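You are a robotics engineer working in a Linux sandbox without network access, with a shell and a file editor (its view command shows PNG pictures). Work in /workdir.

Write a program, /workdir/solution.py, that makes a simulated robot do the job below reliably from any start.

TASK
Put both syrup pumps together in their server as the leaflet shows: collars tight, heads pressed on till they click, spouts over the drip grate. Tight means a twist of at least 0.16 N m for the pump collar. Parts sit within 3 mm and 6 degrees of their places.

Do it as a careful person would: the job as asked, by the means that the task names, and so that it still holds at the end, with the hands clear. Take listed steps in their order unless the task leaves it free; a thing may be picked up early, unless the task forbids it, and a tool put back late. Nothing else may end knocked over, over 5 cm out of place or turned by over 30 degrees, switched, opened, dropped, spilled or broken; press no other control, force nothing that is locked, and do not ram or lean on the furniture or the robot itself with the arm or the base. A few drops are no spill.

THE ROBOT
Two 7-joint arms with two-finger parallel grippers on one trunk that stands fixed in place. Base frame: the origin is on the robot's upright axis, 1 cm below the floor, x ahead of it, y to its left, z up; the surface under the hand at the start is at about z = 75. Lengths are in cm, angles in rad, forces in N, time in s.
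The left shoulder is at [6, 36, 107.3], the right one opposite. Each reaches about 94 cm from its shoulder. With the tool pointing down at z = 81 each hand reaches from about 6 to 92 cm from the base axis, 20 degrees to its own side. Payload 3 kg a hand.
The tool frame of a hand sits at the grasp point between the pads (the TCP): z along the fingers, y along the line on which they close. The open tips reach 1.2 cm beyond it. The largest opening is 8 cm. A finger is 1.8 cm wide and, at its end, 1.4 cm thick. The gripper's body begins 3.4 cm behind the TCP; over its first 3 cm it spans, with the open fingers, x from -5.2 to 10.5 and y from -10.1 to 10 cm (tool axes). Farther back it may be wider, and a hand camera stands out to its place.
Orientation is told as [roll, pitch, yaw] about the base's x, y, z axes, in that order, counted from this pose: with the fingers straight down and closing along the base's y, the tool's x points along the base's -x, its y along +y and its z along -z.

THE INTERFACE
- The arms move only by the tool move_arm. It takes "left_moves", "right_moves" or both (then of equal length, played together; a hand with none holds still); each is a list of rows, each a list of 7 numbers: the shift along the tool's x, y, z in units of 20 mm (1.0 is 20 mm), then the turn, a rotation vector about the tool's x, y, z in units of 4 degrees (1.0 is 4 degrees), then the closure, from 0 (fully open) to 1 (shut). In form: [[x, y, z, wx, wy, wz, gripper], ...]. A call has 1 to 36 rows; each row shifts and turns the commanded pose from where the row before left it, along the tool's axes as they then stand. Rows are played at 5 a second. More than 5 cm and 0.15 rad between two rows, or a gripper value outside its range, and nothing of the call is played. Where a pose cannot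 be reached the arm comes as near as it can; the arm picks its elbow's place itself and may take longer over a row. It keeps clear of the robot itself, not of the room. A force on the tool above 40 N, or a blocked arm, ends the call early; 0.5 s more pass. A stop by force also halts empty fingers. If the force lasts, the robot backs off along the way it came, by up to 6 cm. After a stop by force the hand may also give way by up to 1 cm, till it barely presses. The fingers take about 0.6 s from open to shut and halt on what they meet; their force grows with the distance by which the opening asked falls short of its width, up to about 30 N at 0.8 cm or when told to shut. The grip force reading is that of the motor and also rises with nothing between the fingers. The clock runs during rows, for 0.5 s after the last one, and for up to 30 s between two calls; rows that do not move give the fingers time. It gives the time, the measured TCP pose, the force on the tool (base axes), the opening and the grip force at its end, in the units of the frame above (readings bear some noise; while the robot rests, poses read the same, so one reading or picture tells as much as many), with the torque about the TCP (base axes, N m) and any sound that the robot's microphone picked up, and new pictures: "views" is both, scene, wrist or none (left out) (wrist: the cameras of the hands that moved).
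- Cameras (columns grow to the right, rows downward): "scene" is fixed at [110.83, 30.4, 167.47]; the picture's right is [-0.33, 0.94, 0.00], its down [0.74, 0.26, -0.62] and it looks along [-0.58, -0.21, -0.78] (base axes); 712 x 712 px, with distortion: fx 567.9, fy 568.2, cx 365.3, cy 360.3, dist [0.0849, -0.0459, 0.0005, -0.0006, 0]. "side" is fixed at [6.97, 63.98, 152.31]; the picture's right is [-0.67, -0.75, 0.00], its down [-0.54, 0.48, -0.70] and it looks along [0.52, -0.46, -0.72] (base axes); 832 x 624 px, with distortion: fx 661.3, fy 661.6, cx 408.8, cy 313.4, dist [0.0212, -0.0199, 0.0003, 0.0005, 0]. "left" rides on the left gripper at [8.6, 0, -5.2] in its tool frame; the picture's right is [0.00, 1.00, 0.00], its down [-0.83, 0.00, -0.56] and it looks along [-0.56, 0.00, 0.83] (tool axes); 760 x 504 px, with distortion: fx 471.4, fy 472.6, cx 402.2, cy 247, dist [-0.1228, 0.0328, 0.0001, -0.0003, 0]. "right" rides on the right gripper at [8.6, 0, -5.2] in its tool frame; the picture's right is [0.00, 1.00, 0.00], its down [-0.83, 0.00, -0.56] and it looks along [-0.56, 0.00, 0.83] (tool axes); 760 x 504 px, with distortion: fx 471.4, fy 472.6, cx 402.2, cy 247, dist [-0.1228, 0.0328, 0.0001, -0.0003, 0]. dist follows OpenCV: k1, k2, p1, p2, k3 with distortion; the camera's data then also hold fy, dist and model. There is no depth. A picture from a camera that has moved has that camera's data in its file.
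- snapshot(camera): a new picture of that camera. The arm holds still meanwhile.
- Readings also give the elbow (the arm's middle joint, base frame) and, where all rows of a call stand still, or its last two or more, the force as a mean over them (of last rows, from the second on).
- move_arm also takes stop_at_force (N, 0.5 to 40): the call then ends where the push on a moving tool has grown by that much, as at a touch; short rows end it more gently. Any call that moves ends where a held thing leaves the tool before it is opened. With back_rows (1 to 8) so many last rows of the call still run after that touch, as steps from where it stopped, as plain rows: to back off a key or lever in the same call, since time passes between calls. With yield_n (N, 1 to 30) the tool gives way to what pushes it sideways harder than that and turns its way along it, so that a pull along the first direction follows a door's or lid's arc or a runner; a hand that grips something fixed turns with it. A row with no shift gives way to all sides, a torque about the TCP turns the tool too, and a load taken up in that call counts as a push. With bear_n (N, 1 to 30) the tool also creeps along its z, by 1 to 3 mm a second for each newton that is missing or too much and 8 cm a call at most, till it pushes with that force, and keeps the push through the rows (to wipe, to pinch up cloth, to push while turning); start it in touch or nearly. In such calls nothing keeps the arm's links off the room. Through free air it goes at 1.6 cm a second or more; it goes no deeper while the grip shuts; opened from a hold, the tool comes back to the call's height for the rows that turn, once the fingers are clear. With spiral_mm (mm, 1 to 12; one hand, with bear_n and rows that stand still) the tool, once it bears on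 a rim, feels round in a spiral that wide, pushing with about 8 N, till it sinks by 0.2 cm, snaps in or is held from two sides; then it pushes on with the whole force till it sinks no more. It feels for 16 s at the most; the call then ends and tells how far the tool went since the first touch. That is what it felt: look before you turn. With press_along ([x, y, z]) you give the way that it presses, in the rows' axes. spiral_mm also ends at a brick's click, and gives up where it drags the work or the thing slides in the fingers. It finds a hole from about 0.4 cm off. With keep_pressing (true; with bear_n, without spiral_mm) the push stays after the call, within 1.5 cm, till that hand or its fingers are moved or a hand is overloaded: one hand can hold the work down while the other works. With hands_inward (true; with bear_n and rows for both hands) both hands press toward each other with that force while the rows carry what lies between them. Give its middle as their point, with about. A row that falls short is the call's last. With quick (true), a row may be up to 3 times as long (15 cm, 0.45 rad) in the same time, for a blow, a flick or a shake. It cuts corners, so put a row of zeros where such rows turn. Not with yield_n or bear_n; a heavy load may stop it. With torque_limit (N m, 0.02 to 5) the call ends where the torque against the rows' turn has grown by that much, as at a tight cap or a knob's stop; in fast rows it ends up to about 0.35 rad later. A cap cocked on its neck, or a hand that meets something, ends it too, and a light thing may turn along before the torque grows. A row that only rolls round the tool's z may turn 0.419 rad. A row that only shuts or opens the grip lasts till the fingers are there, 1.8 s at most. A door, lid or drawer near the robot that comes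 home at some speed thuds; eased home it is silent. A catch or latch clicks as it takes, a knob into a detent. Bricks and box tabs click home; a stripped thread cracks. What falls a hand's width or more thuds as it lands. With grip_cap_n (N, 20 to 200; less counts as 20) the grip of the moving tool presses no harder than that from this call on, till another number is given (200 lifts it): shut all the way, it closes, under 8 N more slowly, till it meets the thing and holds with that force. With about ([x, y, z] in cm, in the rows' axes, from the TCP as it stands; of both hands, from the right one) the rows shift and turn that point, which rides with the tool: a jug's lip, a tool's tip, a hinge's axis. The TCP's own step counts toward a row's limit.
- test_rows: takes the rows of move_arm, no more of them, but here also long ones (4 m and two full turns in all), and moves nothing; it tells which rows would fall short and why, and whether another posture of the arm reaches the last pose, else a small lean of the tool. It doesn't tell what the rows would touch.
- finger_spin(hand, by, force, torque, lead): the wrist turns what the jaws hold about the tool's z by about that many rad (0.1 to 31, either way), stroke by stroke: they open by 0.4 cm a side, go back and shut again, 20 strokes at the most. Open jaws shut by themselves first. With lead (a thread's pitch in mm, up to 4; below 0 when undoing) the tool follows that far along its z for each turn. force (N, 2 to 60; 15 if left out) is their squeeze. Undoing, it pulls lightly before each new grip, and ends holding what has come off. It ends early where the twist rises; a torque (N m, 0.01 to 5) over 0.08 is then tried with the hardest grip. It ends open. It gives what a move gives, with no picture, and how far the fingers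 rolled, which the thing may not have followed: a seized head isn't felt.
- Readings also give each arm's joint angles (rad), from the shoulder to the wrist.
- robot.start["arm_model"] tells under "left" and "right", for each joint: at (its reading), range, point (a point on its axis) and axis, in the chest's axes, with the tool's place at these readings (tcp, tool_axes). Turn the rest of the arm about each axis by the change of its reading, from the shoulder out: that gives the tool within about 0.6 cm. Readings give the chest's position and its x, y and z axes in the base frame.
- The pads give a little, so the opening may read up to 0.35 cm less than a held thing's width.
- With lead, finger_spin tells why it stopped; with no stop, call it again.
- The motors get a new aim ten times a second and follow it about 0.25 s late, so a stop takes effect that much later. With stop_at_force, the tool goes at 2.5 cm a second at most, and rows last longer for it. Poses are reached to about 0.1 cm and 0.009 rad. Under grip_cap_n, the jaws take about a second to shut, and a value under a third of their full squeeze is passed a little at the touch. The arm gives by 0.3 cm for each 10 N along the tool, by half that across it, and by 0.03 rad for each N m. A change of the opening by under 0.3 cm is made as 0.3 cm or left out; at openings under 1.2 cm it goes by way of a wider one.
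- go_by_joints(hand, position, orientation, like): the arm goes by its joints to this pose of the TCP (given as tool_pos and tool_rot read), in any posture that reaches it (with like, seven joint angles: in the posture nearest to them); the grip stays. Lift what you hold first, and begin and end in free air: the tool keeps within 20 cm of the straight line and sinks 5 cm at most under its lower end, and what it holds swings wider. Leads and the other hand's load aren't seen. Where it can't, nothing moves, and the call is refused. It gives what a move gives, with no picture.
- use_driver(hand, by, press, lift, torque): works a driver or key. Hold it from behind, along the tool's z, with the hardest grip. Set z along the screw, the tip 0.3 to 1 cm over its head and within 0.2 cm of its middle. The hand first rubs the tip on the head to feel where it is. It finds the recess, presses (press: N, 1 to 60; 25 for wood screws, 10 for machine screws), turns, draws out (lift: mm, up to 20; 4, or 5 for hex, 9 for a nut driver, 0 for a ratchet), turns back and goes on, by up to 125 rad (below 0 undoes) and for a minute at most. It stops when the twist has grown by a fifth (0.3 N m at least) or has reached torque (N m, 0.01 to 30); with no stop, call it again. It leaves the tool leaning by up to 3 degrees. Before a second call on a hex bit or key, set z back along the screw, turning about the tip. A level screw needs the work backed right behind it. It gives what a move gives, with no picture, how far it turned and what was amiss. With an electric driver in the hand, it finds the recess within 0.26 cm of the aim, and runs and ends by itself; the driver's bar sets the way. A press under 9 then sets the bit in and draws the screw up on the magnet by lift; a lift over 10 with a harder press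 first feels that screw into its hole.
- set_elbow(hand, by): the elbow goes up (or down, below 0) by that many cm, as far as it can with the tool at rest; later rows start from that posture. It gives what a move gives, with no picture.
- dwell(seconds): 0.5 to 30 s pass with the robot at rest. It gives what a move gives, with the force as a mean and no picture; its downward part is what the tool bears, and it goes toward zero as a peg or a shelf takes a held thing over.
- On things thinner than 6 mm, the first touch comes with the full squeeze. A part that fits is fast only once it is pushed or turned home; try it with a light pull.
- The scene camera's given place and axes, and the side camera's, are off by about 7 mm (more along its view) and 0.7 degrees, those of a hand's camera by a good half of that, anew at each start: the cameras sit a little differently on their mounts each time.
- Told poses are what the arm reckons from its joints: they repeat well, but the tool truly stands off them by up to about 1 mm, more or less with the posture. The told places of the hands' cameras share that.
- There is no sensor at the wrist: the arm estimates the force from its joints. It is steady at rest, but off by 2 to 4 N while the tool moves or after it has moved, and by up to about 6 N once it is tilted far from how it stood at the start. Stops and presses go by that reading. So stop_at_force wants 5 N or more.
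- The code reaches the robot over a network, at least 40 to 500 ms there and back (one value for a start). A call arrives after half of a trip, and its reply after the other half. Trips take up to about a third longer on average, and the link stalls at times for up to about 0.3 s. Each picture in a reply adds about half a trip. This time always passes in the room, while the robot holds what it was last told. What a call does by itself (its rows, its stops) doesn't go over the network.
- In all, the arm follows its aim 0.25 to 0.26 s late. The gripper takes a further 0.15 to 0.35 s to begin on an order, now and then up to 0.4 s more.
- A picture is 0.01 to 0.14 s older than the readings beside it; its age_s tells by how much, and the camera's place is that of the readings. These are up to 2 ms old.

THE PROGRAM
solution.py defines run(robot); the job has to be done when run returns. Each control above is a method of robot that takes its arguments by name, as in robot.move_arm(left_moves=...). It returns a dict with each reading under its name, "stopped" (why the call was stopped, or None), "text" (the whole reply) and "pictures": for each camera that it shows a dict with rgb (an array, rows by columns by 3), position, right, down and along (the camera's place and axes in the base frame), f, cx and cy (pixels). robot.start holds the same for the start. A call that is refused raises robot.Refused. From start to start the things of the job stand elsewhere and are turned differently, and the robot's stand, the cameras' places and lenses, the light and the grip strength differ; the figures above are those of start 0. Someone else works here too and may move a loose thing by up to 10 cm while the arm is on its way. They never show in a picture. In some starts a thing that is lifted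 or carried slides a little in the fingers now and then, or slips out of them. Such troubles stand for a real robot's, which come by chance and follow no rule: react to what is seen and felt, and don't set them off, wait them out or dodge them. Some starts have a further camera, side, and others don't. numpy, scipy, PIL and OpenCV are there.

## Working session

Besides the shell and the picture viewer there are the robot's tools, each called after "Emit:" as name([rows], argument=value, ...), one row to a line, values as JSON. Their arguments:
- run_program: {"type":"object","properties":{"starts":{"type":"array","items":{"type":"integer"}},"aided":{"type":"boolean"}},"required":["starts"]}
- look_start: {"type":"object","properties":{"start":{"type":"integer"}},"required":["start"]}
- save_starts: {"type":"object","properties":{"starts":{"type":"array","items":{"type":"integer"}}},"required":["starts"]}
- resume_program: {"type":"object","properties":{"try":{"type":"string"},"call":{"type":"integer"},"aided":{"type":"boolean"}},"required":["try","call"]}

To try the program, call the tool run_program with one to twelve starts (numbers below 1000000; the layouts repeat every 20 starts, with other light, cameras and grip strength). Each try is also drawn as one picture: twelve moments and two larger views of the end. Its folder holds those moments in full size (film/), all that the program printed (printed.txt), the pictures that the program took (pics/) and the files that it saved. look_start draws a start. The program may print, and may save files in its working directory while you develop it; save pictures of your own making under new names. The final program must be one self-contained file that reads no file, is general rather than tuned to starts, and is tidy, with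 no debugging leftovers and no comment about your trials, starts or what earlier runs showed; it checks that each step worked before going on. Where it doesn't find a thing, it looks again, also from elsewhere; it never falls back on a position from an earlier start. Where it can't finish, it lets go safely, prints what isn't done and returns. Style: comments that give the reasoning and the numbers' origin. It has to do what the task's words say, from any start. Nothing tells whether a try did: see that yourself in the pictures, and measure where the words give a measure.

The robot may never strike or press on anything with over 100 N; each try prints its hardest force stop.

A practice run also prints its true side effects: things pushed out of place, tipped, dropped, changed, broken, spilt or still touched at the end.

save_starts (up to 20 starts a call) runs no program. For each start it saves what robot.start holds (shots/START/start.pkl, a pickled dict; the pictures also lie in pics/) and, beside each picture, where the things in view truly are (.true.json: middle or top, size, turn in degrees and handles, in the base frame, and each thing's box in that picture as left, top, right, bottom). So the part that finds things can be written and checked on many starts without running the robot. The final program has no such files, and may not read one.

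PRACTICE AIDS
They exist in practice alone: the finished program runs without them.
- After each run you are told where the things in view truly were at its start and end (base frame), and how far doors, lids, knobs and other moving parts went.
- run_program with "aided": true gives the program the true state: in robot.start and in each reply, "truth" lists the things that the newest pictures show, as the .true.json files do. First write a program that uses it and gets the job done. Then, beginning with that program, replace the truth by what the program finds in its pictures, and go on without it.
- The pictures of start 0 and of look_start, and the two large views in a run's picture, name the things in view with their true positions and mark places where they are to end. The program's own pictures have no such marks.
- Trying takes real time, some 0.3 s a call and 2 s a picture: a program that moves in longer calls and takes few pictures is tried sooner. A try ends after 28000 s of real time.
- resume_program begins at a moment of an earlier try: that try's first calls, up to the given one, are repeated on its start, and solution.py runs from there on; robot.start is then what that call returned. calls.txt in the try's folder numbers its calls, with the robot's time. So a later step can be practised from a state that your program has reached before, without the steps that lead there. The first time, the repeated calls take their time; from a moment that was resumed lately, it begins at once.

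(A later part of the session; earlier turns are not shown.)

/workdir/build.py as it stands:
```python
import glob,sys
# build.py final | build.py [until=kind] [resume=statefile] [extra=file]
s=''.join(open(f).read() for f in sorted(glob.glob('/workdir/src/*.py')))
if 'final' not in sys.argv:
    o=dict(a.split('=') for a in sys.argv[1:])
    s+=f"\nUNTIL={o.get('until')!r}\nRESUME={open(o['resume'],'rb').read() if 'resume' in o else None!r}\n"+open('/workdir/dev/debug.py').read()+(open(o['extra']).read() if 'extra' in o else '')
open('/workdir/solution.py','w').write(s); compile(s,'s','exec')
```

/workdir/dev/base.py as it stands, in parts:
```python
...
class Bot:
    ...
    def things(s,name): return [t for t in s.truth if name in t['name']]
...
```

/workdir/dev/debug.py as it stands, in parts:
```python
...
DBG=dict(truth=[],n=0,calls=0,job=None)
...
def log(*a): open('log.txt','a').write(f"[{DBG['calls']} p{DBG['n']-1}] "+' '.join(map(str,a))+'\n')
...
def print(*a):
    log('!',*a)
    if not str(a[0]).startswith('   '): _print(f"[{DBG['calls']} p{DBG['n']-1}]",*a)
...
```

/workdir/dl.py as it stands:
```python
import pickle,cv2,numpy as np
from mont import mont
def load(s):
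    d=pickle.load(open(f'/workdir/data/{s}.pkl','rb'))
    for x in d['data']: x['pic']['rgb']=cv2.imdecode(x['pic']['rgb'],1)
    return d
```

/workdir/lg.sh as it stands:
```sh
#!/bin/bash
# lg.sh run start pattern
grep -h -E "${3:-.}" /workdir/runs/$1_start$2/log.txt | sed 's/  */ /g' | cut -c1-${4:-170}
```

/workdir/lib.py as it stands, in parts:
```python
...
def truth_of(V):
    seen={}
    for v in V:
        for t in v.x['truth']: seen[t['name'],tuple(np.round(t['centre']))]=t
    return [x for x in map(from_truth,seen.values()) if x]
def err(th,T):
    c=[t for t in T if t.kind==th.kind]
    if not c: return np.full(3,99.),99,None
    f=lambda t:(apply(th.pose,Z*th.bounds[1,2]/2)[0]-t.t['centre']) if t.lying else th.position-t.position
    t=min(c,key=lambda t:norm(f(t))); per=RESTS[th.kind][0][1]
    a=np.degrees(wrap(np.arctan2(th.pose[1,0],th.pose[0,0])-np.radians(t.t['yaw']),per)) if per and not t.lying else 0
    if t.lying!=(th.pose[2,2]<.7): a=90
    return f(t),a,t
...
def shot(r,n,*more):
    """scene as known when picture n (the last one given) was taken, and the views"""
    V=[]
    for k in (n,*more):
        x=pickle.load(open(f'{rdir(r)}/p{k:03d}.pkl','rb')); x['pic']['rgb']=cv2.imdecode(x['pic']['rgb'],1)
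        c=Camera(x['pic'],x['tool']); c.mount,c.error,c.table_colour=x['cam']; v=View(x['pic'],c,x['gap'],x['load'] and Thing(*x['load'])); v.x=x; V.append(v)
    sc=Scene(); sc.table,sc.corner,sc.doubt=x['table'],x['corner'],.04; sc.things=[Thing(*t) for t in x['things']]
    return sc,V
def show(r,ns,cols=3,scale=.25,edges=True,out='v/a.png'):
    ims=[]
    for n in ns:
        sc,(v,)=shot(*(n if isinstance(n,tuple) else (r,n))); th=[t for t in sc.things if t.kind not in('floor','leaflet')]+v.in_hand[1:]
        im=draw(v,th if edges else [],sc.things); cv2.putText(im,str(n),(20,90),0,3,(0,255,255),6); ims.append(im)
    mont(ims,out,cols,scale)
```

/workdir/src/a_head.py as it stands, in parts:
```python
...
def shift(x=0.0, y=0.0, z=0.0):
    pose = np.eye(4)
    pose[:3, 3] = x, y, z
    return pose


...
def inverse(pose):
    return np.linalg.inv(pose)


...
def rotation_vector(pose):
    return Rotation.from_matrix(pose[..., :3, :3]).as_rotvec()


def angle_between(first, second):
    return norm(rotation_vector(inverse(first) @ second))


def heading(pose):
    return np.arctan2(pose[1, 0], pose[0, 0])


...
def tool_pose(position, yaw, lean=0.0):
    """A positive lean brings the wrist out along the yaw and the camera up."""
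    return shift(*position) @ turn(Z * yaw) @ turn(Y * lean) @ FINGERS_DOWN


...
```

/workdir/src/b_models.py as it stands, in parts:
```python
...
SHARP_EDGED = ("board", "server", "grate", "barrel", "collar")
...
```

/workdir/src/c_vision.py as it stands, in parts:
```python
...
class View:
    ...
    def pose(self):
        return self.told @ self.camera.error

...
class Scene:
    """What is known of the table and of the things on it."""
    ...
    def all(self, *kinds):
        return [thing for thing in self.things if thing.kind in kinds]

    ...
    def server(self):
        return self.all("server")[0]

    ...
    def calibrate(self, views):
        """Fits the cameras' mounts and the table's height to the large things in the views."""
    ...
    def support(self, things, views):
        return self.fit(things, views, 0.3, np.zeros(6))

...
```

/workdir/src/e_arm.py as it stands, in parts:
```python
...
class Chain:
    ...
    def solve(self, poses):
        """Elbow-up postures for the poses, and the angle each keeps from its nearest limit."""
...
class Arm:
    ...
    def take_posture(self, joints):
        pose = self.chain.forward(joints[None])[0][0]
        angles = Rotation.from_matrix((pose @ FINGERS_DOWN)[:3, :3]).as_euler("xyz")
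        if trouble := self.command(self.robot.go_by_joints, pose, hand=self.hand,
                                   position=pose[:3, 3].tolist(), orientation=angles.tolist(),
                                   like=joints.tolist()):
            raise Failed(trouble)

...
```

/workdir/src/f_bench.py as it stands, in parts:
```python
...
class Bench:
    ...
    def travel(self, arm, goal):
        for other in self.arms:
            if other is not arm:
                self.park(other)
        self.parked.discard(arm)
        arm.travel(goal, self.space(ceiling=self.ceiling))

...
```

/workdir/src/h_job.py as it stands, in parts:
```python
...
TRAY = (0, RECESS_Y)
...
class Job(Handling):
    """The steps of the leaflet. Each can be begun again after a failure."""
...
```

```bash
cd /workdir && ./lg.sh 020 3 | awk '/===== plunger/{f++} f==1' | grep -v server | head -24; echo; ./lg.sh 020 4 "passed its|bore|rests|strokes|grate \[|inspect (coll|head)" 200;  for s in 1 3; do ./lg.sh 020 $s "bore|rests|strokes|grate \[.*\]$|inspect head" 200; done; ./lg.sh 020 1 | grep -B4 -m1 refused;  ./lg.sh 020 2 | head -5
```

```text
[222 p59] ===== plunger (-5.6, 3.7) 396.9
[222 p59] pick plunger right [ 58.54 -38.36 74.22] lean 0.0 
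[231 p61] . r stop7 z 8.49 off [ 0. -0.05 -0.11] F [ 0. 0.3 -0.6] gap 2.7 
[232 p61] . r grip200 z 8.48 off [ 0.01 -0.06 -0.12] F [-0.1 0.2 -0.6] gap 1.4 
[232 p61] picked plunger [-0.03 0.05 0.08] a0.0 t0/0 39.2
[236 p62] load plunger 0.74 [0.01 0.09 0.06] a0.0 t0/0 -> [-0.13 0.04 -0.03] a0.0 t0/1
[238 p63] load plunger 0.75 [-0.05 0.05 -0.03] a0.0 t0/0 -> [-0.06 0.05 -0.03] a0.0 t0/0
[240 p63] . r stop7 z 20.64 off [0.05 0.06 3.3 ] F [ 0.6 1.1 -2.1] gap 1.4 STOP 9 /23 
[241 p63] . r stop7 z 20.44 off [0.05 0.02 3.1 ] F [ 2.1 1.4 -2.6] gap 1.4 STOP 6 /17 
[242 p63] . r bear29 z 17.36 off [ 0.14 0.06 -3.08] F [-4.5 -3.3 27.8] gap 1.4 the arm fell short [ 0.51 0.75 0.02 1.38 -0.01 1. 0.39]
[244 p63] . r z 21.49 off [-0.15 0.02 -1.87] F [0.2 0.1 0.1] gap 2.7 the arm fell short [ 0.51 0.7 0.02 1.35 -0.02 1.1 0.39]
[244 p63] ! plunger: the arm fell short
[250 p64] . r stop7 z 19.81 off [0.01 0.02 1.06] F [ 0.7 -0.8 2.6] gap 0.0 STOP 23/25 
[251 p64] . r stop7 z 19.81 off [0.03 0.03 1.06] F [ 0.5 -1. 1.6] gap 0.0 STOP 4 /6 
[252 p64] . r bear29 z 19.8 off [ 0.11 0.1 -0.01] F [-3.6 -4. 28.8] gap 0.0 
[252 p64] press plunger 0.05

[46 p17] picked grate [ 0.07 -0.03 0.09] a0.2 t0/0 42.0
[60 p21] inspect grate [6.96 0.06 0.71] [-0.07 -0. 3.13] [-0.25 -0.04 -0.06] a-0.3 t0/3 [1.67 3.47]
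[69 p22] . l bear7 z 4.43 off [-0.41 -0.12 -0.48] F [ 1.4 -1.3 1.5] gap 0.0 stopped in row 2 (left hand): the force on the tool passed its limit at 41 N (the readings are from after the stop); the com
[77 p24] grate [-1.33 -0.16 -0.47] a-0.6 t2/0 [0.97 3.47]
[96 p30] ! rests [0.42 0.37 0.45 0.36 0.31 0.34 0.34 0.38 0.5 0.49]
[96 p30] grate [-0.14 0.27 -0.13] a0.8 t2/2 [0.97 3.57]
[101 p32] inspect grate [ 1.98 -0.01 0.35] [ 0. -0.03 0.01] [-0.11 0.24 -0.13] a0.6 t2/2 [0.97 3.57]
[108 p33] . r bear7 z 4.25 off [ 1.19 0.04 -0.4 ] F [ 1.7 -0.6 3.1] gap 1.0 stopped in row 24 (right hand): the force on the tool passed its limit at 40 N (the readings are from after the stop); the c
[113 p35] ! rests [0.42 0.38 0.46 0.37 0.22 0.25 0.28 0.35 0.26 0.26]
[113 p35] grate [-0.11 0.02 0.27] a-1.5 t0/7 [0.97 2.77]
[126 p38] ! rests [0.45 0.38 0.43 0.32 0.25 0.27 0.31 0.43 0.31 0.31]
[126 p38] grate [ 0.05 0.26 -0.07] a0.6 t0/0 [0.97 2.77]
[202 p56] ! bore ball -0.1 [-0.51 -1.36 -1.37 -1.14 -0.4 ]
[223 p61] ! bore ball -0.13 [-0.46 -1.31 -1.33 -1.07 -0.33]
[245 p66] ! bore spring -0.22 [-0.51 -0.71 -0.46 -0.43 -0.24]
[286 p76] ! bore spring -0.24 [-0.61 -0.84 -0.61 -0.56 -0.37]
[394 p97] inspect collar [-0. -0. 0.87] [0. 0. 1.57] [-0.06 -0.03 -0. ] a0.0 t0/0 [12.57 14.87]
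[485 p98] ! strokes 16 -0.64 [-0.01 -0.33 -0.02 -0.02 0. -0.02 0. 0. 0. -0.03 0.13 0.23 0.19 0.33 0.14 0.12 0.34]
[493 p100] inspect collar [0. 0. 0.34] [0. 0. 1.57] [ 0.16 -0.05 0.36] a0.0 t0/0 [11.67 13.87]
[500 p102] inspect collar [ 0. 0. -0.] [0. 0. 1.57] [0.04 0.03 0.02] a0.0 t0/0 [11.67 13.87]
[551 p103] ! strokes 16 -0.81 [0.13 0.25 0.05 0.29 0.37 0.25 0.13 0.19 0.43]
[559 p105] inspect collar [0. 0. 0.16] [0. 0. 1.57] [ 0.17 -0.07 0.19] a0.0 t0/0 [11.67 13.87]
[589 p111] inspect collar [0. 0. 1.1] [0. 0. 1.57] [ 0.2 -0.14 0.22] a0.0 t0/0 [12.57 14.77]
[648 p112] ! strokes 17 0.35 [-0.02 -0.02 0.12 -0.1 0.04 -0.02 0.02 0.03 0.43 0.49]
[656 p114] inspect collar [ 0. -0. 0.11] [0. 0. 1.57] [ 0.16 -0.17 0.13] a0.0 t0/0 [11.67 13.87]
[683 p120] inspect head [0.03 0.23 0.21] [0. 0. 0.] [-0.03 0.02 -0.07] a0.5 t2/0 [17.17 20.27]
[709 p126] inspect head [0.06 0. 0.06] [0. 0. 0.] [ 0.01 -0. -0.12] a-0.6 t0/0 [17.17 20.07]
[73 p26] inspect grate [ 7.33 -0.01 0.59] [-0.09 -0. 3.13] [ 0.13 0. -0.05] a-0.1 t3/3 [0.93 3.83]
[87 p29] ! rests [0.67 0.44 0.4 0.46 0.35 0.37 0.47 0.49 0.37 0.37]
[87 p29] grate [ 0.01 -0.03 -0.03] a0.3 t0/0 [0.93 2.73]
[155 p46] ! bore ball -0.12 [-0.4 -1.22 -1.25 -1. -0.27]
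[176 p51] ! bore ball 0.0 [-0.26 -1.14 -1.16 -0.94 -0.26]
[198 p56] ! bore spring -0.14 [-0.41 -0.52 -0.26 -0.26 -0.12]
[222 p61] ! bore spring -0.22 [-0.74 -0.82 -0.61 -0.54 -0.38]
[403 p82] ! strokes 18 -0.44 [ 0.03 -0.14 -0.1 -0.04 0. -0.01 -0.02 -0.01 0.27 0.42 0.25 0.21 0.03 0.39]
[510 p91] ! strokes 16 -0.26 [-0.09 0.05 -0.09 -0.01 -0.01 -0.01 -0.06 0.06 0.02 0.09 -0.05 0.37 0.04 0.35]
[57 p21] inspect grate [7.17 0.14 0.7 ] [ 0. -0.05 -0.01] [-0.17 -0.08 -0.08] a-0.4 t0/3 [1.68 3.48]
[71 p24] ! rests [0.3 0.4 0.32 0.53 0.27 0.29 0.35 0.27 0.2 0.23]
[71 p24] grate [ 0.05 -0.07 -0.14] a0.5 t8/7 [0.98 3.58]
[84 p27] ! rests [0.63 0.46 0.42 0.42 0.36 0.38 0.45 0.4 0.3 0.3 ]
[84 p27] grate [-0.03 -0.12 -0.08] a0.4 t0/0 [0.98 2.78]
[156 p44] ! bore ball -0.12 [-0.36 -1.38 -1.43 -1.16 -0.24]
[178 p49] ! bore ball -0.14 [-0.54 -1.52 -1.57 -1.29 -0.4 ]
[200 p54] ! bore spring -0.15 [-0.51 -0.71 -0.43 -0.36 -0.27]
[222 p59] ! bore spring -0.22 [-0.64 -0.78 -0.6 -0.58 -0.38]
[441 p76] ! strokes 9 -0.32 [ 0.02 0.06 0.13 0.02 -0.01 0.03 0.07 -0.01 -0.07 0.17 0.01 0.04 0.13 0.03 0.01 -0.01 -0.03 0.32 -0.01 0.06 0.3 0.12 0.4 0.37]
[585 p85] ! strokes 12 -0.58 [-0.07 0.12 0.1 0.01 0.09 0. -0.01 0.04 0.04 0.01 -0.02 0.01 0.06 0.28 0. 0.4 0.24 0.15 0.03 0.32]
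[615 p93] inspect head [-0.1 0.17 0.26] [0. 0. 0.] [-0.02 -0.04 0.09] a-0.3 t0/0 [17.28 20.18]
[641 p99] inspect head [ 0.01 -0.01 0.23] [0. 0. 0.01] [-0.03 0.02 0.05] a0.1 t0/0 [17.18 20.08]
[515 p93] server [-0.1 0.15 0.06] a0.1 t0/0 [-0.09 0.04 0.07] a0.2 t0/0 0.7
[515 p93] inspect collar [-0. 0. 0.13] [-0. -0. -1.83] [0.09 0.06 0.1 ] a0.0 t0/0 [11.73 13.93]
[515 p93] ===== head (-5.6, 3.7) 1107.8
[515 p93] pick head right [27.93 32.33 74.37] lean 0.0 
[519 p94] . r J z 22.88 off [ 9.61 -1.67 -0.92] F [-0.2 -0.2 0.4] gap 4.71 the robot refused (it found no way there; nothing moved) 
[35 p15] table 73.92088807628681
[35 p15] ===== grate (0, -5.9) 54.0
[35 p15] pick grate right [28.21 21.26 73.92] lean 0.2 
[36 p15] . r J z 36.88 off [ 33.49 -28.63 11.06] F [ 0. -0.5 -0.5] gap 8.0 the robot refused (it found no way there; nothing moved) 
[36 p15] ! grate: the robot refused (it found no way there; nothing moved)
```

```bash
cd /workdir && ./lg.sh 020 4 . 130| sed -n '5,40p' | grep -v "server \[" | head -34; python3 - <<'EOF'
from lib import *
show('020_4',[22,23,24,33,37,38],3,.22)
for n in (22,28,33,36):
    sc,(v,)=shot('020_4',n); T=inverse(sc.server.pose@shift(*TRAY))@v.tool; print(n,T[:3,3],'z',T[:3,2],'y',T[:3,1])
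EOF
```

```text
[46 p17] . l grip200 z 1.82 off [-0.01 -0.03 0.07] F [-0.1 1.1 2.3] gap 5.56 
[46 p17] picked grate [ 0.07 -0.03 0.09] a0.2 t0/0 42.0
[50 p18] load grate 0.55 [ 0. -0.02 0.05] a0.1 t3/3 -> [-0.04 -0.06 0.26] a0.7 t3/4
[52 p19] load grate 0.59 [-0.02 0.01 0.25] a0.7 t2/3 -> [-0.02 0.01 0.24] a0.7 t2/3
[54 p19] . l stop7 z 3.81 off [-0.04 -0.02 0.1 ] F [0.2 0.8 2.3] gap 5.56 
[60 p21] inspect grate [6.96 0.06 0.71] [-0.07 -0. 3.13] [-0.25 -0.04 -0.06] a-0.3 t0/3 [1.67 3.47]
[65 p22] . l stop7 z 4.91 off [ 0.01 -0.1 1.22] F [-0.4 -1.6 1.5] gap 0.0 STOP 29/32 
[66 p22] . l stop7 z 4.91 off [-0.01 -0.09 1.22] F [-0.2 -2.3 1.5] gap 0.0 STOP 3 /7 
[67 p22] . l bear7 z 4.52 off [-0.09 -0.08 -0.39] F [ 1.5 -3. 7.4] gap 0.0 
[68 p22] . l bear7 z 4.34 off [-0.53 -0.08 -0.57] F [-11.6 1.7 12.5] gap 0.0 
[69 p22] . l bear7 z 4.43 off [-0.41 -0.12 -0.48] F [ 1.4 -1.3 1.5] gap 0.0 stopped in row 2 (left hand): the force on the tool pa
[77 p24] grate [-1.33 -0.16 -0.47] a-0.6 t2/0 [0.97 3.47]
[77 p24] ! grate: the server is not seen where it was
[89 p28] . r stop7 z 4.6 off [ 0.03 -0.04 1.61] F [ 0.2 -1.2 2.9] gap 0.0 STOP 27/32 
[90 p28] . r stop7 z 4.6 off [ 0.04 -0.03 1.61] F [ 0.8 -0.8 2.7] gap 0.0 STOP 4 /9 
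[91 p28] . r bear7 z 4.62 off [-0.08 0.03 0.02] F [-3. -0.1 6.2] gap 0.0 
[96 p30] ! rests [0.42 0.37 0.45 0.36 0.31 0.34 0.34 0.38 0.5 0.49]
[96 p30] grate [-0.14 0.27 -0.13] a0.8 t2/2 [0.97 3.57]
[96 p30] ! grate: the grate does not lie flat in its tray
[101 p32] inspect grate [ 1.98 -0.01 0.35] [ 0. -0.03 0.01] [-0.11 0.24 -0.13] a0.6 t2/2 [0.97 3.57]
[106 p33] . r stop7 z 4.66 off [-0.03 0.05 1.32] F [ 0.9 -1.5 3.5] gap 0.0 STOP 29/32 
[107 p33] . r stop7 z 4.65 off [-0.05 0.05 1.31] F [-0.4 -1.6 3.9] gap 0.0 STOP 4 /7 
[108 p33] . r bear7 z 4.25 off [ 1.19 0.04 -0.4 ] F [ 1.7 -0.6 3.1] gap 1.0 stopped in row 24 (right hand): the force on the tool 
[113 p35] ! rests [0.42 0.38 0.46 0.37 0.22 0.25 0.28 0.35 0.26 0.26]
[113 p35] grate [-0.11 0.02 0.27] a-1.5 t0/7 [0.97 2.77]
[113 p35] ! grate: the grate does not lie flat in its tray
[119 p36] . r stop7 z 4.24 off [-0.11 0.03 0.95] F [-0.4 -2.1 3.5] gap 0.0 STOP 30/32 
[120 p36] . r stop7 z 4.24 off [-0.11 0.07 0.95] F [ 0.3 -1.8 3.7] gap 0.0 STOP 4 /5 
[121 p36] . r bear7 z 4.21 off [-0.26 0.07 -0.03] F [-3.5 -0.4 7.6] gap 0.0 
[126 p38] ! rests [0.45 0.38 0.43 0.32 0.25 0.27 0.31 0.43 0.31 0.31]
[126 p38] grate [ 0.05 0.26 -0.07] a0.6 t0/0 [0.97 2.77]
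22 [ 7.02 -1.74  9.89] z [-0.19  0.69 -0.7 ] y [ 0.97  0.26 -0.  ]
28 [ 0.04 -1.8   9.2 ] z [ 0.14  0.55 -0.82] y [ 0.97 -0.26 -0.  ]
33 [ 1.91 -1.82  9.53] z [ 0.14  0.55 -0.83] y [ 0.97 -0.26 -0.  ]
36 [ 0.18 -2.09  9.52] z [ 0.1   0.38 -0.92] y [-0.97  0.26  0.  ]
```

View /workdir/v/a.png

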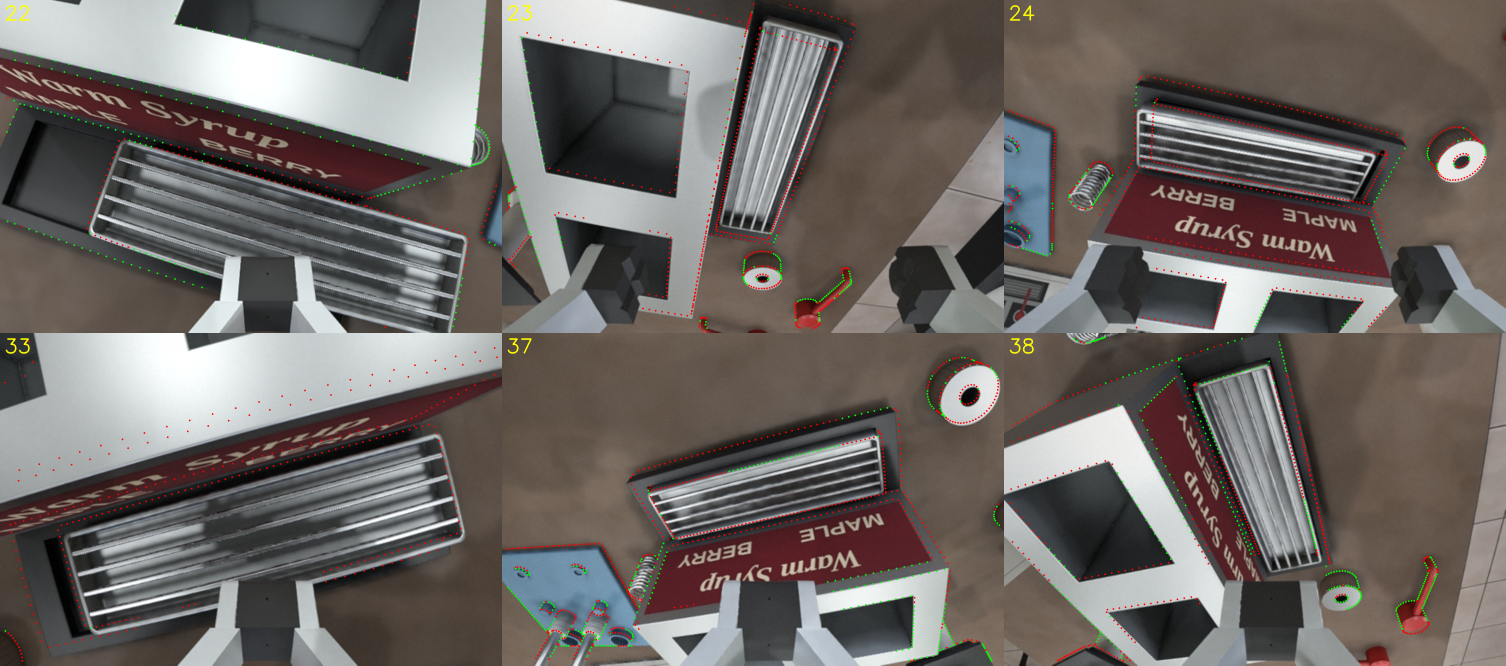

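```bash
cd /workdir && ./lg.sh 020 4 "server \[" 90 | head -8; python3 - <<'EOF'
from lib import *
for n in (20,21,22,23,24,25,28,33,34,37,38,41):
    sc,(v,)=shot('020_4',n); t=[t for t in v.x['truth'] if 'server' in t['name']]; print(n,v.x['hand'],v.x['pic'].get('age_s'),t and (t[0]['centre'],t[0]['yaw']),sc.server.middle,np.degrees(heading(sc.server.pose)).round(1),round(sc.support([sc.server],[v]),2))
EOF
grep -h "passed its" runs/020_start4/log.txt | head -1 | cut -c1-300; sed -n '67,70p' runs/020_start4/calls.txt
```

```text
[60 p21] server [-0.02 0.02 0.07] a0.4 t0/0 0.72
[96 p30] server [-0.25 0.2 0.07] a0.0 t0/0 0.44
[101 p32] server [-0.31 -0.19 0.07] a0.1 t0/0 0.46
[113 p35] server [-0.15 0.17 0.07] a-0.5 t0/0 0.46
[126 p38] server [-0.14 -0.15 0.07] a-0.4 t0/0 0.44
[141 p41] server [-0.04 0.08 0.07] a-0.4 t0/0 0.6
[143 p42] server [-0.03 0.09 0.07] a-0.4 t0/0 0.6
[155 p44] server [-0.03 -0.01 0.07] a0.5 t0/0 [-0.03 0.07 0.12] a-0.0 t0/0 0.72
20 left 0.099 ([59.4, 17.3, 80.2], -89.0) [59.43 17.34 80.13] -88.6 0.78
21 left 0.111 ([59.4, 17.3, 80.2], -89.0) [59.43 17.34 80.13] -88.6 0.65
22 left 0.119 ([59.4, 17.3, 80.2], -89.0) [59.42 17.32 80.13] -88.6 0.72
23 right 0.123 ([59.4, 17.3, 80.2], -89.0) [59.42 17.32 80.13] -88.6 0.26
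24 right 0.101 ([59.4, 17.3, 80.2], -89.0) [59.42 17.32 80.13] -88.6 0.19
25 right 0.123 ([59.4, 17.3, 80.2], -89.0) [59.31 17.47 80.13] -88.6 0.16
28 right 0.096 ([59.4, 17.3, 80.2], -89.0) [59.47 17.25 80.13] -88.5 0.13
33 right 0.124 ([59.4, 17.3, 80.2], -89.0) [59.71 17.48 80.13] -88.9 0.03
34 right 0.098 ([59.4, 17.3, 80.2], -89.0) [59.71 17.48 80.13] -88.9 0.44
37 right 0.098 ([59.4, 17.3, 80.2], -89.0) [59.59 17.43 80.13] -89.5 0.42
38 right 0.102 ([59.4, 17.3, 80.2], -89.0) [59.59 17.43 80.13] -89.5 0.44
41 left 0.093 ([59.4, 17.3, 80.2], -89.0) [59.59 17.4  80.13] -89.4 0.45
[69 p22]   . l  bear7 z 4.43 off [-0.41 -0.12 -0.48] F [ 1.4 -1.3  1.5] gap 0.0  stopped in row 2 (left hand): the force on the tool passed its limit at 41 N (the readings are from after the stop); the commanded pose is now the mea 
67 144.2 s move_arm
68 152.0 s move_arm
69 153.0 s move_arm
70 154.6 s move_arm
```

```bash
cd /workdir && cat >> lib.py <<'EOF'
def survey_of(r,ns=range(2,16)):
    sc,V=shot(r,*ns); cams={}
    for v in V: v.camera=cams.setdefault(v.x['hand'],v.camera); v.hand=v.x['hand']
    return cams,V
def cerr(cams): return ' '.join(f"{h[0]}{c.error[:3,3]}{np.degrees(rotation_vector(c.error))}" for h,c in cams.items())
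EOF
cat > t14.py <<'EOF'
from lib import *
cams,V=survey_of('020_4'); sc=Scene(); f0=Scene.fit
def fit(s,th,vs,reach,*a,**k):
    u=f0(s,th,vs,reach,*a,**k)
    if k.get('calibrate'): print(reach,[t.kind[:3] for t in th],round(u,2),round(s.table,2),cerr(cams),np.array([f0(s,th,[v],.3,np.zeros(6)) for v in vs]))
    return u
Scene.fit=fit; sc.calibrate(V)
T=truth_of(V); print([(t.kind[:3],err(t,T)[0]) for t in sc.all(*SHARP_EDGED)])
c2,V2=survey_of('020_4',[23,24,25,28,33]); print(cerr(c2))
for v in V2: v.camera=cams[v.hand]
print([round(sc.support([sc.server],[v]),2) for v in V2])
sc.things.remove(sc.all('grate')[0])
for r in (1.5,.8,.4): sc.fit(sc.all(*SHARP_EDGED),V+V2,r,calibrate=True)
EOF
python3 t14.py | cut -c1-330
```

```text
1.5 ['boa', 'ser', 'gra', 'bar', 'bar'] 0.62 74.53 l[-0.08  0.03 -0.09][-0.11 -0.22 -0.15] r[0.01 0.72 0.57][-0.28  0.22 -0.28] [0.78 0.64 0.69 0.42 0.39 0.8  0.74 0.54 0.33 0.69 0.43 0.47 0.53 0.53]
0.5 ['boa', 'ser', 'gra', 'bar', 'bar'] 0.62 74.53 l[-0.08  0.03 -0.09][-0.11 -0.22 -0.15] r[0.02 0.76 0.55][-0.25  0.2  -0.28] [0.78 0.64 0.68 0.41 0.39 0.8  0.75 0.54 0.33 0.7  0.43 0.47 0.53 0.52]
0.4 ['boa', 'ser', 'gra', 'bar', 'bar', 'col', 'col'] 0.63 74.53 l[-0.08  0.03 -0.08][-0.1  -0.22 -0.15] r[0.02 0.77 0.55][-0.24  0.2  -0.28] [0.79 0.67 0.68 0.4  0.36 0.8  0.75 0.55 0.34 0.72 0.43 0.49 0.55 0.54]
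[('boa', array([ 0.05,  0.03, -0.07])), ('ser', array([ 0.03,  0.04, -0.07])), ('gra', array([-0.  ,  0.07, -0.07])), ('bar', array([ 0.03,  0.06, -0.07])), ('bar', array([ 0.01,  0.07, -0.07])), ('col', array([ 0.  ,  0.08, -0.07])), ('col', array([ 0.03,  0.03, -0.07]))]
r[0.02 0.77 0.55][-0.24  0.2  -0.28]
[np.float64(0.26), np.float64(0.22), np.float64(0.48), np.float64(0.12), np.float64(0.13)]
1.5 ['boa', 'ser', 'bar', 'bar', 'col', 'col'] 0.63 74.6 l[-0.1   0.04 -0.17][-0.12 -0.22 -0.14] r[-0.09  0.45  0.51][-0.58  0.37 -0.2 ] [0.81 0.67 0.7  0.25 0.32 0.81 0.75 0.57 0.34 0.69 0.42 0.42 0.46 0.4  0.66 0.64 0.68 0.56 0.56]
0.8 ['boa', 'ser', 'bar', 'bar', 'col', 'col'] 0.64 74.61 l[-0.11  0.05 -0.18][-0.11 -0.21 -0.15] r[-0.1   0.45  0.49][-0.58  0.38 -0.2 ] [0.81 0.67 0.7  0.25 0.32 0.82 0.75 0.57 0.33 0.69 0.43 0.41 0.46 0.37 0.67 0.64 0.68 0.57 0.58]
0.4 ['boa', 'ser', 'bar', 'bar', 'col', 'col'] 0.63 74.61 l[-0.11  0.05 -0.18][-0.11 -0.21 -0.15] r[-0.1   0.45  0.48][-0.57  0.39 -0.19] [0.81 0.66 0.7  0.25 0.32 0.82 0.75 0.57 0.32 0.7  0.43 0.4  0.45 0.36 0.68 0.64 0.68 0.57 0.59]
```

```bash
cd /workdir && cat > t15.py <<'EOF'
from lib import *
import copy
for r in ('020_4','020_3'):
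    cams,V=survey_of(r); sc,V2=shot(r,16); e={}
    for n in range(16,60):
        v=shot(r,n)[1][0]; e[v.x['hand']]=(v.camera.error,v.camera.table_colour)
    T=truth_of(V)
    for v in V:
        v.camera=copy.copy(v.camera); v.camera.error,v.camera.table_colour=e[v.hand]
        out=[]
        for t in sc.all(*SHARP_EDGED):
            p=t.pose; u=sc.fit([t],[v],.8,(.5,.5,0,0,0,0)); 
            if u>.3: out.append(f'{t.kind[:2]}{(t.pose-p)[:2,3].round(1)}')
            t.pose=p
        print(v.hand[0],(v.tool-v.x['tool'])[:3,3],round(np.degrees(angle_between(v.tool,v.x['tool'])),2),*out[:5])
EOF
python3 t15.py | cut -c1-150; grep -o '"[a-z_]*"' start0/pics/000_left.json | tr '\n' ' '
```

```text
l [ 0.04 -0.   -0.02] 0.11 bo[-0.  0.] se[ 0. -0.] gr[-0. -0.] ba[-0. -0.] ba[-0.  0.]
l [ 0.04 -0.02 -0.  ] 0.13 se[ 0.  -0.1] gr[-0.6 -0.1] ba[ 0. -0.] ba[-0. -0.] co[ 0. -0.]
l [ 0.04  0.04 -0.02] 0.07 bo[ 0. -0.] se[-0.  0.] gr[-0.   0.1] ba[-0.   0.1] co[-0.  0.]
l [ 0.05  0.   -0.05] 0.42 bo[0.4 0.3] se[0.1 0.2] gr[-0.   0.1] co[-0.2  0.2]
l [-0.04  0.05  0.04] 0.35 bo[0.1 0.9] se[-0.1  0.3] gr[-0.1  0.3] ba[0.1 0.4] co[-0.   0.4]
l [0.01 0.04 0.05] 0.04 bo[-0.1 -0.1] se[ 0. -0.] ba[0. 0.] ba[0. 0.] co[0. 0.]
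l [-0.01  0.01  0.01] 0.04 se[ 0. -0.] gr[-0.  0.] ba[0. 0.] ba[0.1 0.1] co[0.  0.1]
r [ 0.05  0.03 -0.02] 0.07 bo[-0.   0.1] se[-0.   0.2] gr[-0.3 -0.7]
r [0.02 0.   0.02] 0.05 bo[-0.1  0.2]
r [ 0.04  0.01 -0.  ] 0.09 bo[ 0. -0.] se[-0. -0.] gr[-0.  -0.1]
r [ 0.03 -0.01 -0.04] 0.1 bo[ 0.3 -0. ] se[0.4 0. ] gr[ 0.1 -0.1]
r [-0.01 -0.01 -0.01] 0.21 bo[ 0.1 -0. ] se[0.3 0.4] gr[0.  0.1]
r [ 0.02 -0.04 -0.02] 0.09 bo[-0.1  0. ] se[0.2 0.3]
r [-0.02 -0.02  0.02] 0.08 bo[0.1 0. ]
l [-0.01 -0.02  0.04] 0.14 se[ 0. -0.] gr[ 0.1 -0.2] ba[ 0. -0.] ba[ 0.  -0.1] co[ 0. -0.]
l [-0.01 -0.03  0.06] 0.19 ba[-0. -0.] ba[ 0.  -0.1] co[-0. -0.] co[ 0.  -0.1]
l [ 0.01 -0.01 -0.01] 0.13 se[ 0. -0.] gr[ 0.2 -0.3] ba[-0.   0.1] ba[-0.  0.] co[-0.   0.1]
l [-0.    0.01 -0.05] 0.19 se[ 0.2 -0. ] gr[ 0.1 -0.4] co[-0.1  0. ] co[-0.1  0. ]
l [ 0.01 -0.04  0.01] 0.11 bo[-0.1 -0.3] se[-0.1 -0.1] gr[-0. -0.] ba[ 0.  -0.1] ba[-0.1 -0.1]
l [ 0.   -0.03  0.03] 0.05 se[ 0.  -0.1] ba[0. 0.] ba[ 0. -0.] co[0.1 0.1]
l [-0.    0.02 -0.01] 0.05 se[-0. -0.] ba[-0.1 -0. ] ba[-0. -0.] co[ 0. -0.] co[0. 0.]
r [ 0.02 -0.04 -0.05] 0.22 bo[0.1 0.1] se[0.1 0. ] gr[0.1 0.1] co[0.2 0.1]
r [-0.03 -0.   -0.01] 0.08 bo[-0.1  0. ] se[0.  0.3] gr[-0.  0.]
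r [ 0.   -0.04  0.01] 0.07 bo[-0.1 -0.2] se[ 0. -0.] gr[-0. -0.] ba[0.1 0.2] co[-0.  0.]
r [-0.01 -0.01 -0.02] 0.1 bo[ 0.1 -0.1] se[-0.   0.1] gr[ 0. -0.] co[0. 0.]
r [-0.01  0.02 -0.01] 0.07 bo[ 0.1 -0. ] se[-0.   0.1] gr[-0.  0.] co[-0.   0.1]
r [-0.02  0.02 -0.03] 0.12 bo[-0.1  0. ] se[-0.   0.1]
r [-0.01 -0.04 -0.02] 0.1 bo[ 0.  -0.1] se[-0. -0.] gr[-0. -0.]
"position" "right" "down" "along" "f" "cx" "cy" "fy" "dist" "model" "radial" "age_s" 
```

```bash
cd /workdir && cat > dev/x4.py <<'EOF'
def run(robot):
    job=Job(robot); DBG['job']=job; out=[]
    for arm in job.arms[::-1]:
        job.travel(arm,tool_pose((50,0,110),0)); s=-arm.side
        for y in (-45,-30,-15,0,15,30,45) if arm.side<0 else (0,30):
          for z in (97,115):
            for yaw in (-1.2,0,1.2,2.4):
                last=None; why='end'
                for x in np.arange(43,10,-3.):
                    P=tool_pose((x,y*s,z),yaw*s); q,sl=arm.chain.solve(P[None])
                    if sl[0]<0.02: why='ik'; continue
                    try: arm.take_posture(q[0]); last=x; out.append((arm.hand,q[0],1))
                    except Failed as e:
                        why=str(e)[19:50]; out.append((arm.hand,q[0],0))
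                        if last:
                            d=arm.pose[:3,:3].T@(-X)/2; t=robot.test_rows(**{arm.hand+'_moves':[[*d,0,0,0,0]]*15})['text']; why+=' | '+t[:160].replace('\n',' ')
                        break
                log('R',arm.hand[0],y,z,yaw,last,why)
    pickle.dump(out,open('ref.pkl','wb'))
EOF
python3 build.py extra=dev/x4.py
```

```text
(no output)
```

Emit:
run_program(starts=[2], aided=true)

```text
start 2: the program ran to its end; ended at 648 s after 486 calls; force stops 0; side effects: none; picture: runs/021_start2/film.png
truly, at the start (base frame, cm): syrup server middle [49.6, 10.2, 79.6], turned 94.0 degrees; drip grate middle [28.2, 21.3, 74.9], turned -72.0 degrees; pump barrel middle [57.4, 31.2, 79.8], turned 84.0 degrees; valve ball middle [25.4, 5.7, 74.8], turned -14.0 degrees; pump spring middle [34.6, -10.1, 76.2], turned 36.0 degrees; pump plunger middle [30.7, -0.5, 78.4], turned -21.0 degrees; pump barrel middle [42.0, 48.4, 79.8], turned 134.0 degrees; valve ball middle [29.6, -21.1, 74.8], turned 7.0 degrees; pump spring middle [37.3, -15.6, 75.1], turned -74.0 degrees; pump plunger middle [33.1, 7.2, 78.4], turned -106.0 degrees; pump collar middle [43.6, 29.7, 75.1], turned 152.0 degrees; pump head middle [29.1, 35.8, 75.3], turned 89.0 degrees; pump collar middle [72.1, 45.7, 75.1], turned -28.0 degrees; pump head middle [26.1, 55.9, 75.3], turned 167.0 degrees; drying board middle [51.1, -17.1, 75.0], turned -75.0 degrees; syrup pump leaflet middle [75.5, -15.8, 87.2], turned -88.0 degrees
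truly, at the end (base frame, cm): syrup server middle [49.6, 10.2, 79.6], turned 94.0 degrees; drip grate middle [28.2, 21.3, 74.9], turned -72.0 degrees; pump barrel middle [57.4, 31.2, 79.8], turned 84.0 degrees; valve ball middle [25.4, 5.7, 74.8], turned -14.0 degrees; pump spring middle [34.6, -10.1, 76.2], turned 36.0 degrees; pump plunger middle [30.7, -0.5, 78.4], turned -21.0 degrees; pump barrel middle [42.0, 48.4, 79.8], turned 134.0 degrees; valve ball middle [29.6, -21.1, 74.8], turned 7.0 degrees; pump spring middle [37.3, -15.6, 75.1], turned -74.0 degrees; pump plunger middle [33.1, 7.2, 78.4], turned -106.0 degrees; pump collar middle [43.6, 29.7, 75.1], turned 152.0 degrees; pump head middle [29.1, 35.8, 75.3], turned 89.0 degrees; pump collar middle [72.1, 45.7, 75.1], turned -28.0 degrees; pump head middle [26.1, 55.9, 75.3], turned 167.0 degrees; breakfast box right side middle [30.9, -75.3, 74.1], turned to 0.0 degrees (shut 90.0, open 0.0); breakfast box right front ear middle [30.9, -63.6, 74.1], turned to -0.0 degrees (shut 90.0, open 0.0)
truly, parts that move: breakfast box left front ear turns from 90 (shut) to 0 (open) degrees: -0 at the start, -0 to -0 on the way, -0 at the end; breakfast box right side turns from 90 (shut) to 0 (open) degrees: 0 at the start, 0 to 0 on the way, 0 at the end; breakfast box right front ear turns from 90 (shut) to 0 (open) degrees: -0 at the start, -0 to -0 on the way, -0 at the end
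```

```bash
cd /workdir && ./lg.sh 021 2 "\] R " 200 | sed 's/^[^]]*] R //; s/it found no way there; nothing /NW/' | grep -v "None ik" | cut -c1-150
```

```text
r -45 97 -1.2 34.0 ik
r -45 97 0 34.0 ik
r -45 97 1.2 34.0 ik
r -45 97 2.4 34.0 ik
r -45 115 -1.2 13.0 end
r -45 115 0 13.0 end
r -45 115 1.2 13.0 end
r -45 115 2.4 13.0 end
r -30 97 -1.2 34.0 ik
r -30 97 0 34.0 ik
r -30 97 1.2 34.0 ik
r -30 97 2.4 34.0 ik
r -30 115 -1.2 13.0 end
r -30 115 0 13.0 end
r -30 115 1.2 13.0 end
r -30 115 2.4 13.0 end
r -15 97 -1.2 25.0 ik
r -15 97 0 25.0 ik
r -15 97 1.2 25.0 ik
r -15 97 2.4 25.0 ik
r -15 115 -1.2 25.0 ik
r -15 115 0 13.0 end
r -15 115 1.2 13.0 end
r -15 115 2.4 13.0 end
r 0 97 -1.2 40.0 ik
r 0 97 0 13.0 end
r 0 97 1.2 13.0 end
r 0 97 2.4 13.0 end
r 0 115 -1.2 40.0 ik
r 0 115 0 13.0 end
r 0 115 1.2 13.0 end
r 0 115 2.4 13.0 end
r 15 97 0 19.0 NW| right hand would fall short: row 3, 4, 5, 6, 7, 8, 9, 10, 11, 12, 13, 14, 15 (row 3: the arm would meet the other arm; short by 0.6
r 15 97 1.2 13.0 end
r 15 97 2.4 13.0 end
r 15 115 0 13.0 end
r 15 115 1.2 13.0 end
r 15 115 2.4 13.0 end
r 30 97 -1.2 None NW
r 30 97 0 31.0 NW| right hand would fall short: row 3, 4, 5, 6, 7, 8, 9, 10, 11, 12, 13, 14, 15 (row 3: the arm would meet the other arm; short by 0.9
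r 30 97 1.2 31.0 NW| right hand would fall short: row 2, 3, 4, 5, 6, 7, 8, 9, 10, 11, 12, 13, 14, 15 (row 2: the arm would meet the other arm; short b
r 30 97 2.4 31.0 NW| right hand would fall short: row 7, 8, 9, 10, 11, 12, 13, 14, 15 (row 7: the arm would meet the other arm; short by 1.0 cm and 0.
r 30 115 -1.2 None NW
r 30 115 0 31.0 NW| right hand would fall short: row 11, 12, 13, 14, 15 (row 11: the arm would meet the other arm; short by 1.0 cm and 0.0 rad; no cle
r 30 115 1.2 31.0 NW| right hand would fall short: row 8, 9, 10, 11, 12, 13, 14, 15 (row 8: the arm would meet the other arm; short by 1.0 cm and 0.0 
r 30 115 2.4 31.0 NW| right hand would fall short: row 11, 12, 13, 14, 15 (row 11: the arm would meet the other arm; short by 1.0 cm and 0.0 rad; no c
l 0 97 -1.2 40.0 ik
l 0 97 0 13.0 end
l 0 97 1.2 13.0 end
l 0 97 2.4 13.0 end
l 0 115 -1.2 40.0 ik
l 0 115 0 13.0 end
l 0 115 1.2 13.0 end
l 0 115 2.4 13.0 end
l 30 97 -1.2 None NW
l 30 97 0 31.0 NW| left hand would fall short: row 3, 4, 5, 6, 7, 8, 9, 10, 11, 12, 13, 14, 15 (row 3: the arm would meet the other arm; short by 1.0 
l 30 97 1.2 31.0 NW| left hand would fall short: row 2, 3, 4, 5, 6, 7, 8, 9, 10, 11, 12, 13, 14, 15 (row 2: the arm would meet the other arm; short by
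l 30 97 2.4 31.0 NW| left hand would fall short: row 7, 8, 9, 10, 11, 12, 13, 14, 15 (row 7: the arm would meet the other arm; short by 0.4 cm and 0.0
l 30 115 -1.2 None NW
l 30 115 0 31.0 NW| left hand would fall short: row 10, 11, 12, 13, 14, 15 (row 10: the arm would meet the other arm; short by 1.0 cm and 0.0 rad; no 
l 30 115 1.2 31.0 NW| left hand would fall short: row 8, 9, 10, 11, 12, 13, 14, 15 (row 8: the arm would meet the other arm; short by 1.0 cm and 0.0 r
l 30 115 2.4 31.0 NW| left hand would fall short: row 10, 11, 12, 13, 14, 15 (row 10: the arm would meet the other arm; short by 1.0 cm and 0.0 rad; n
```

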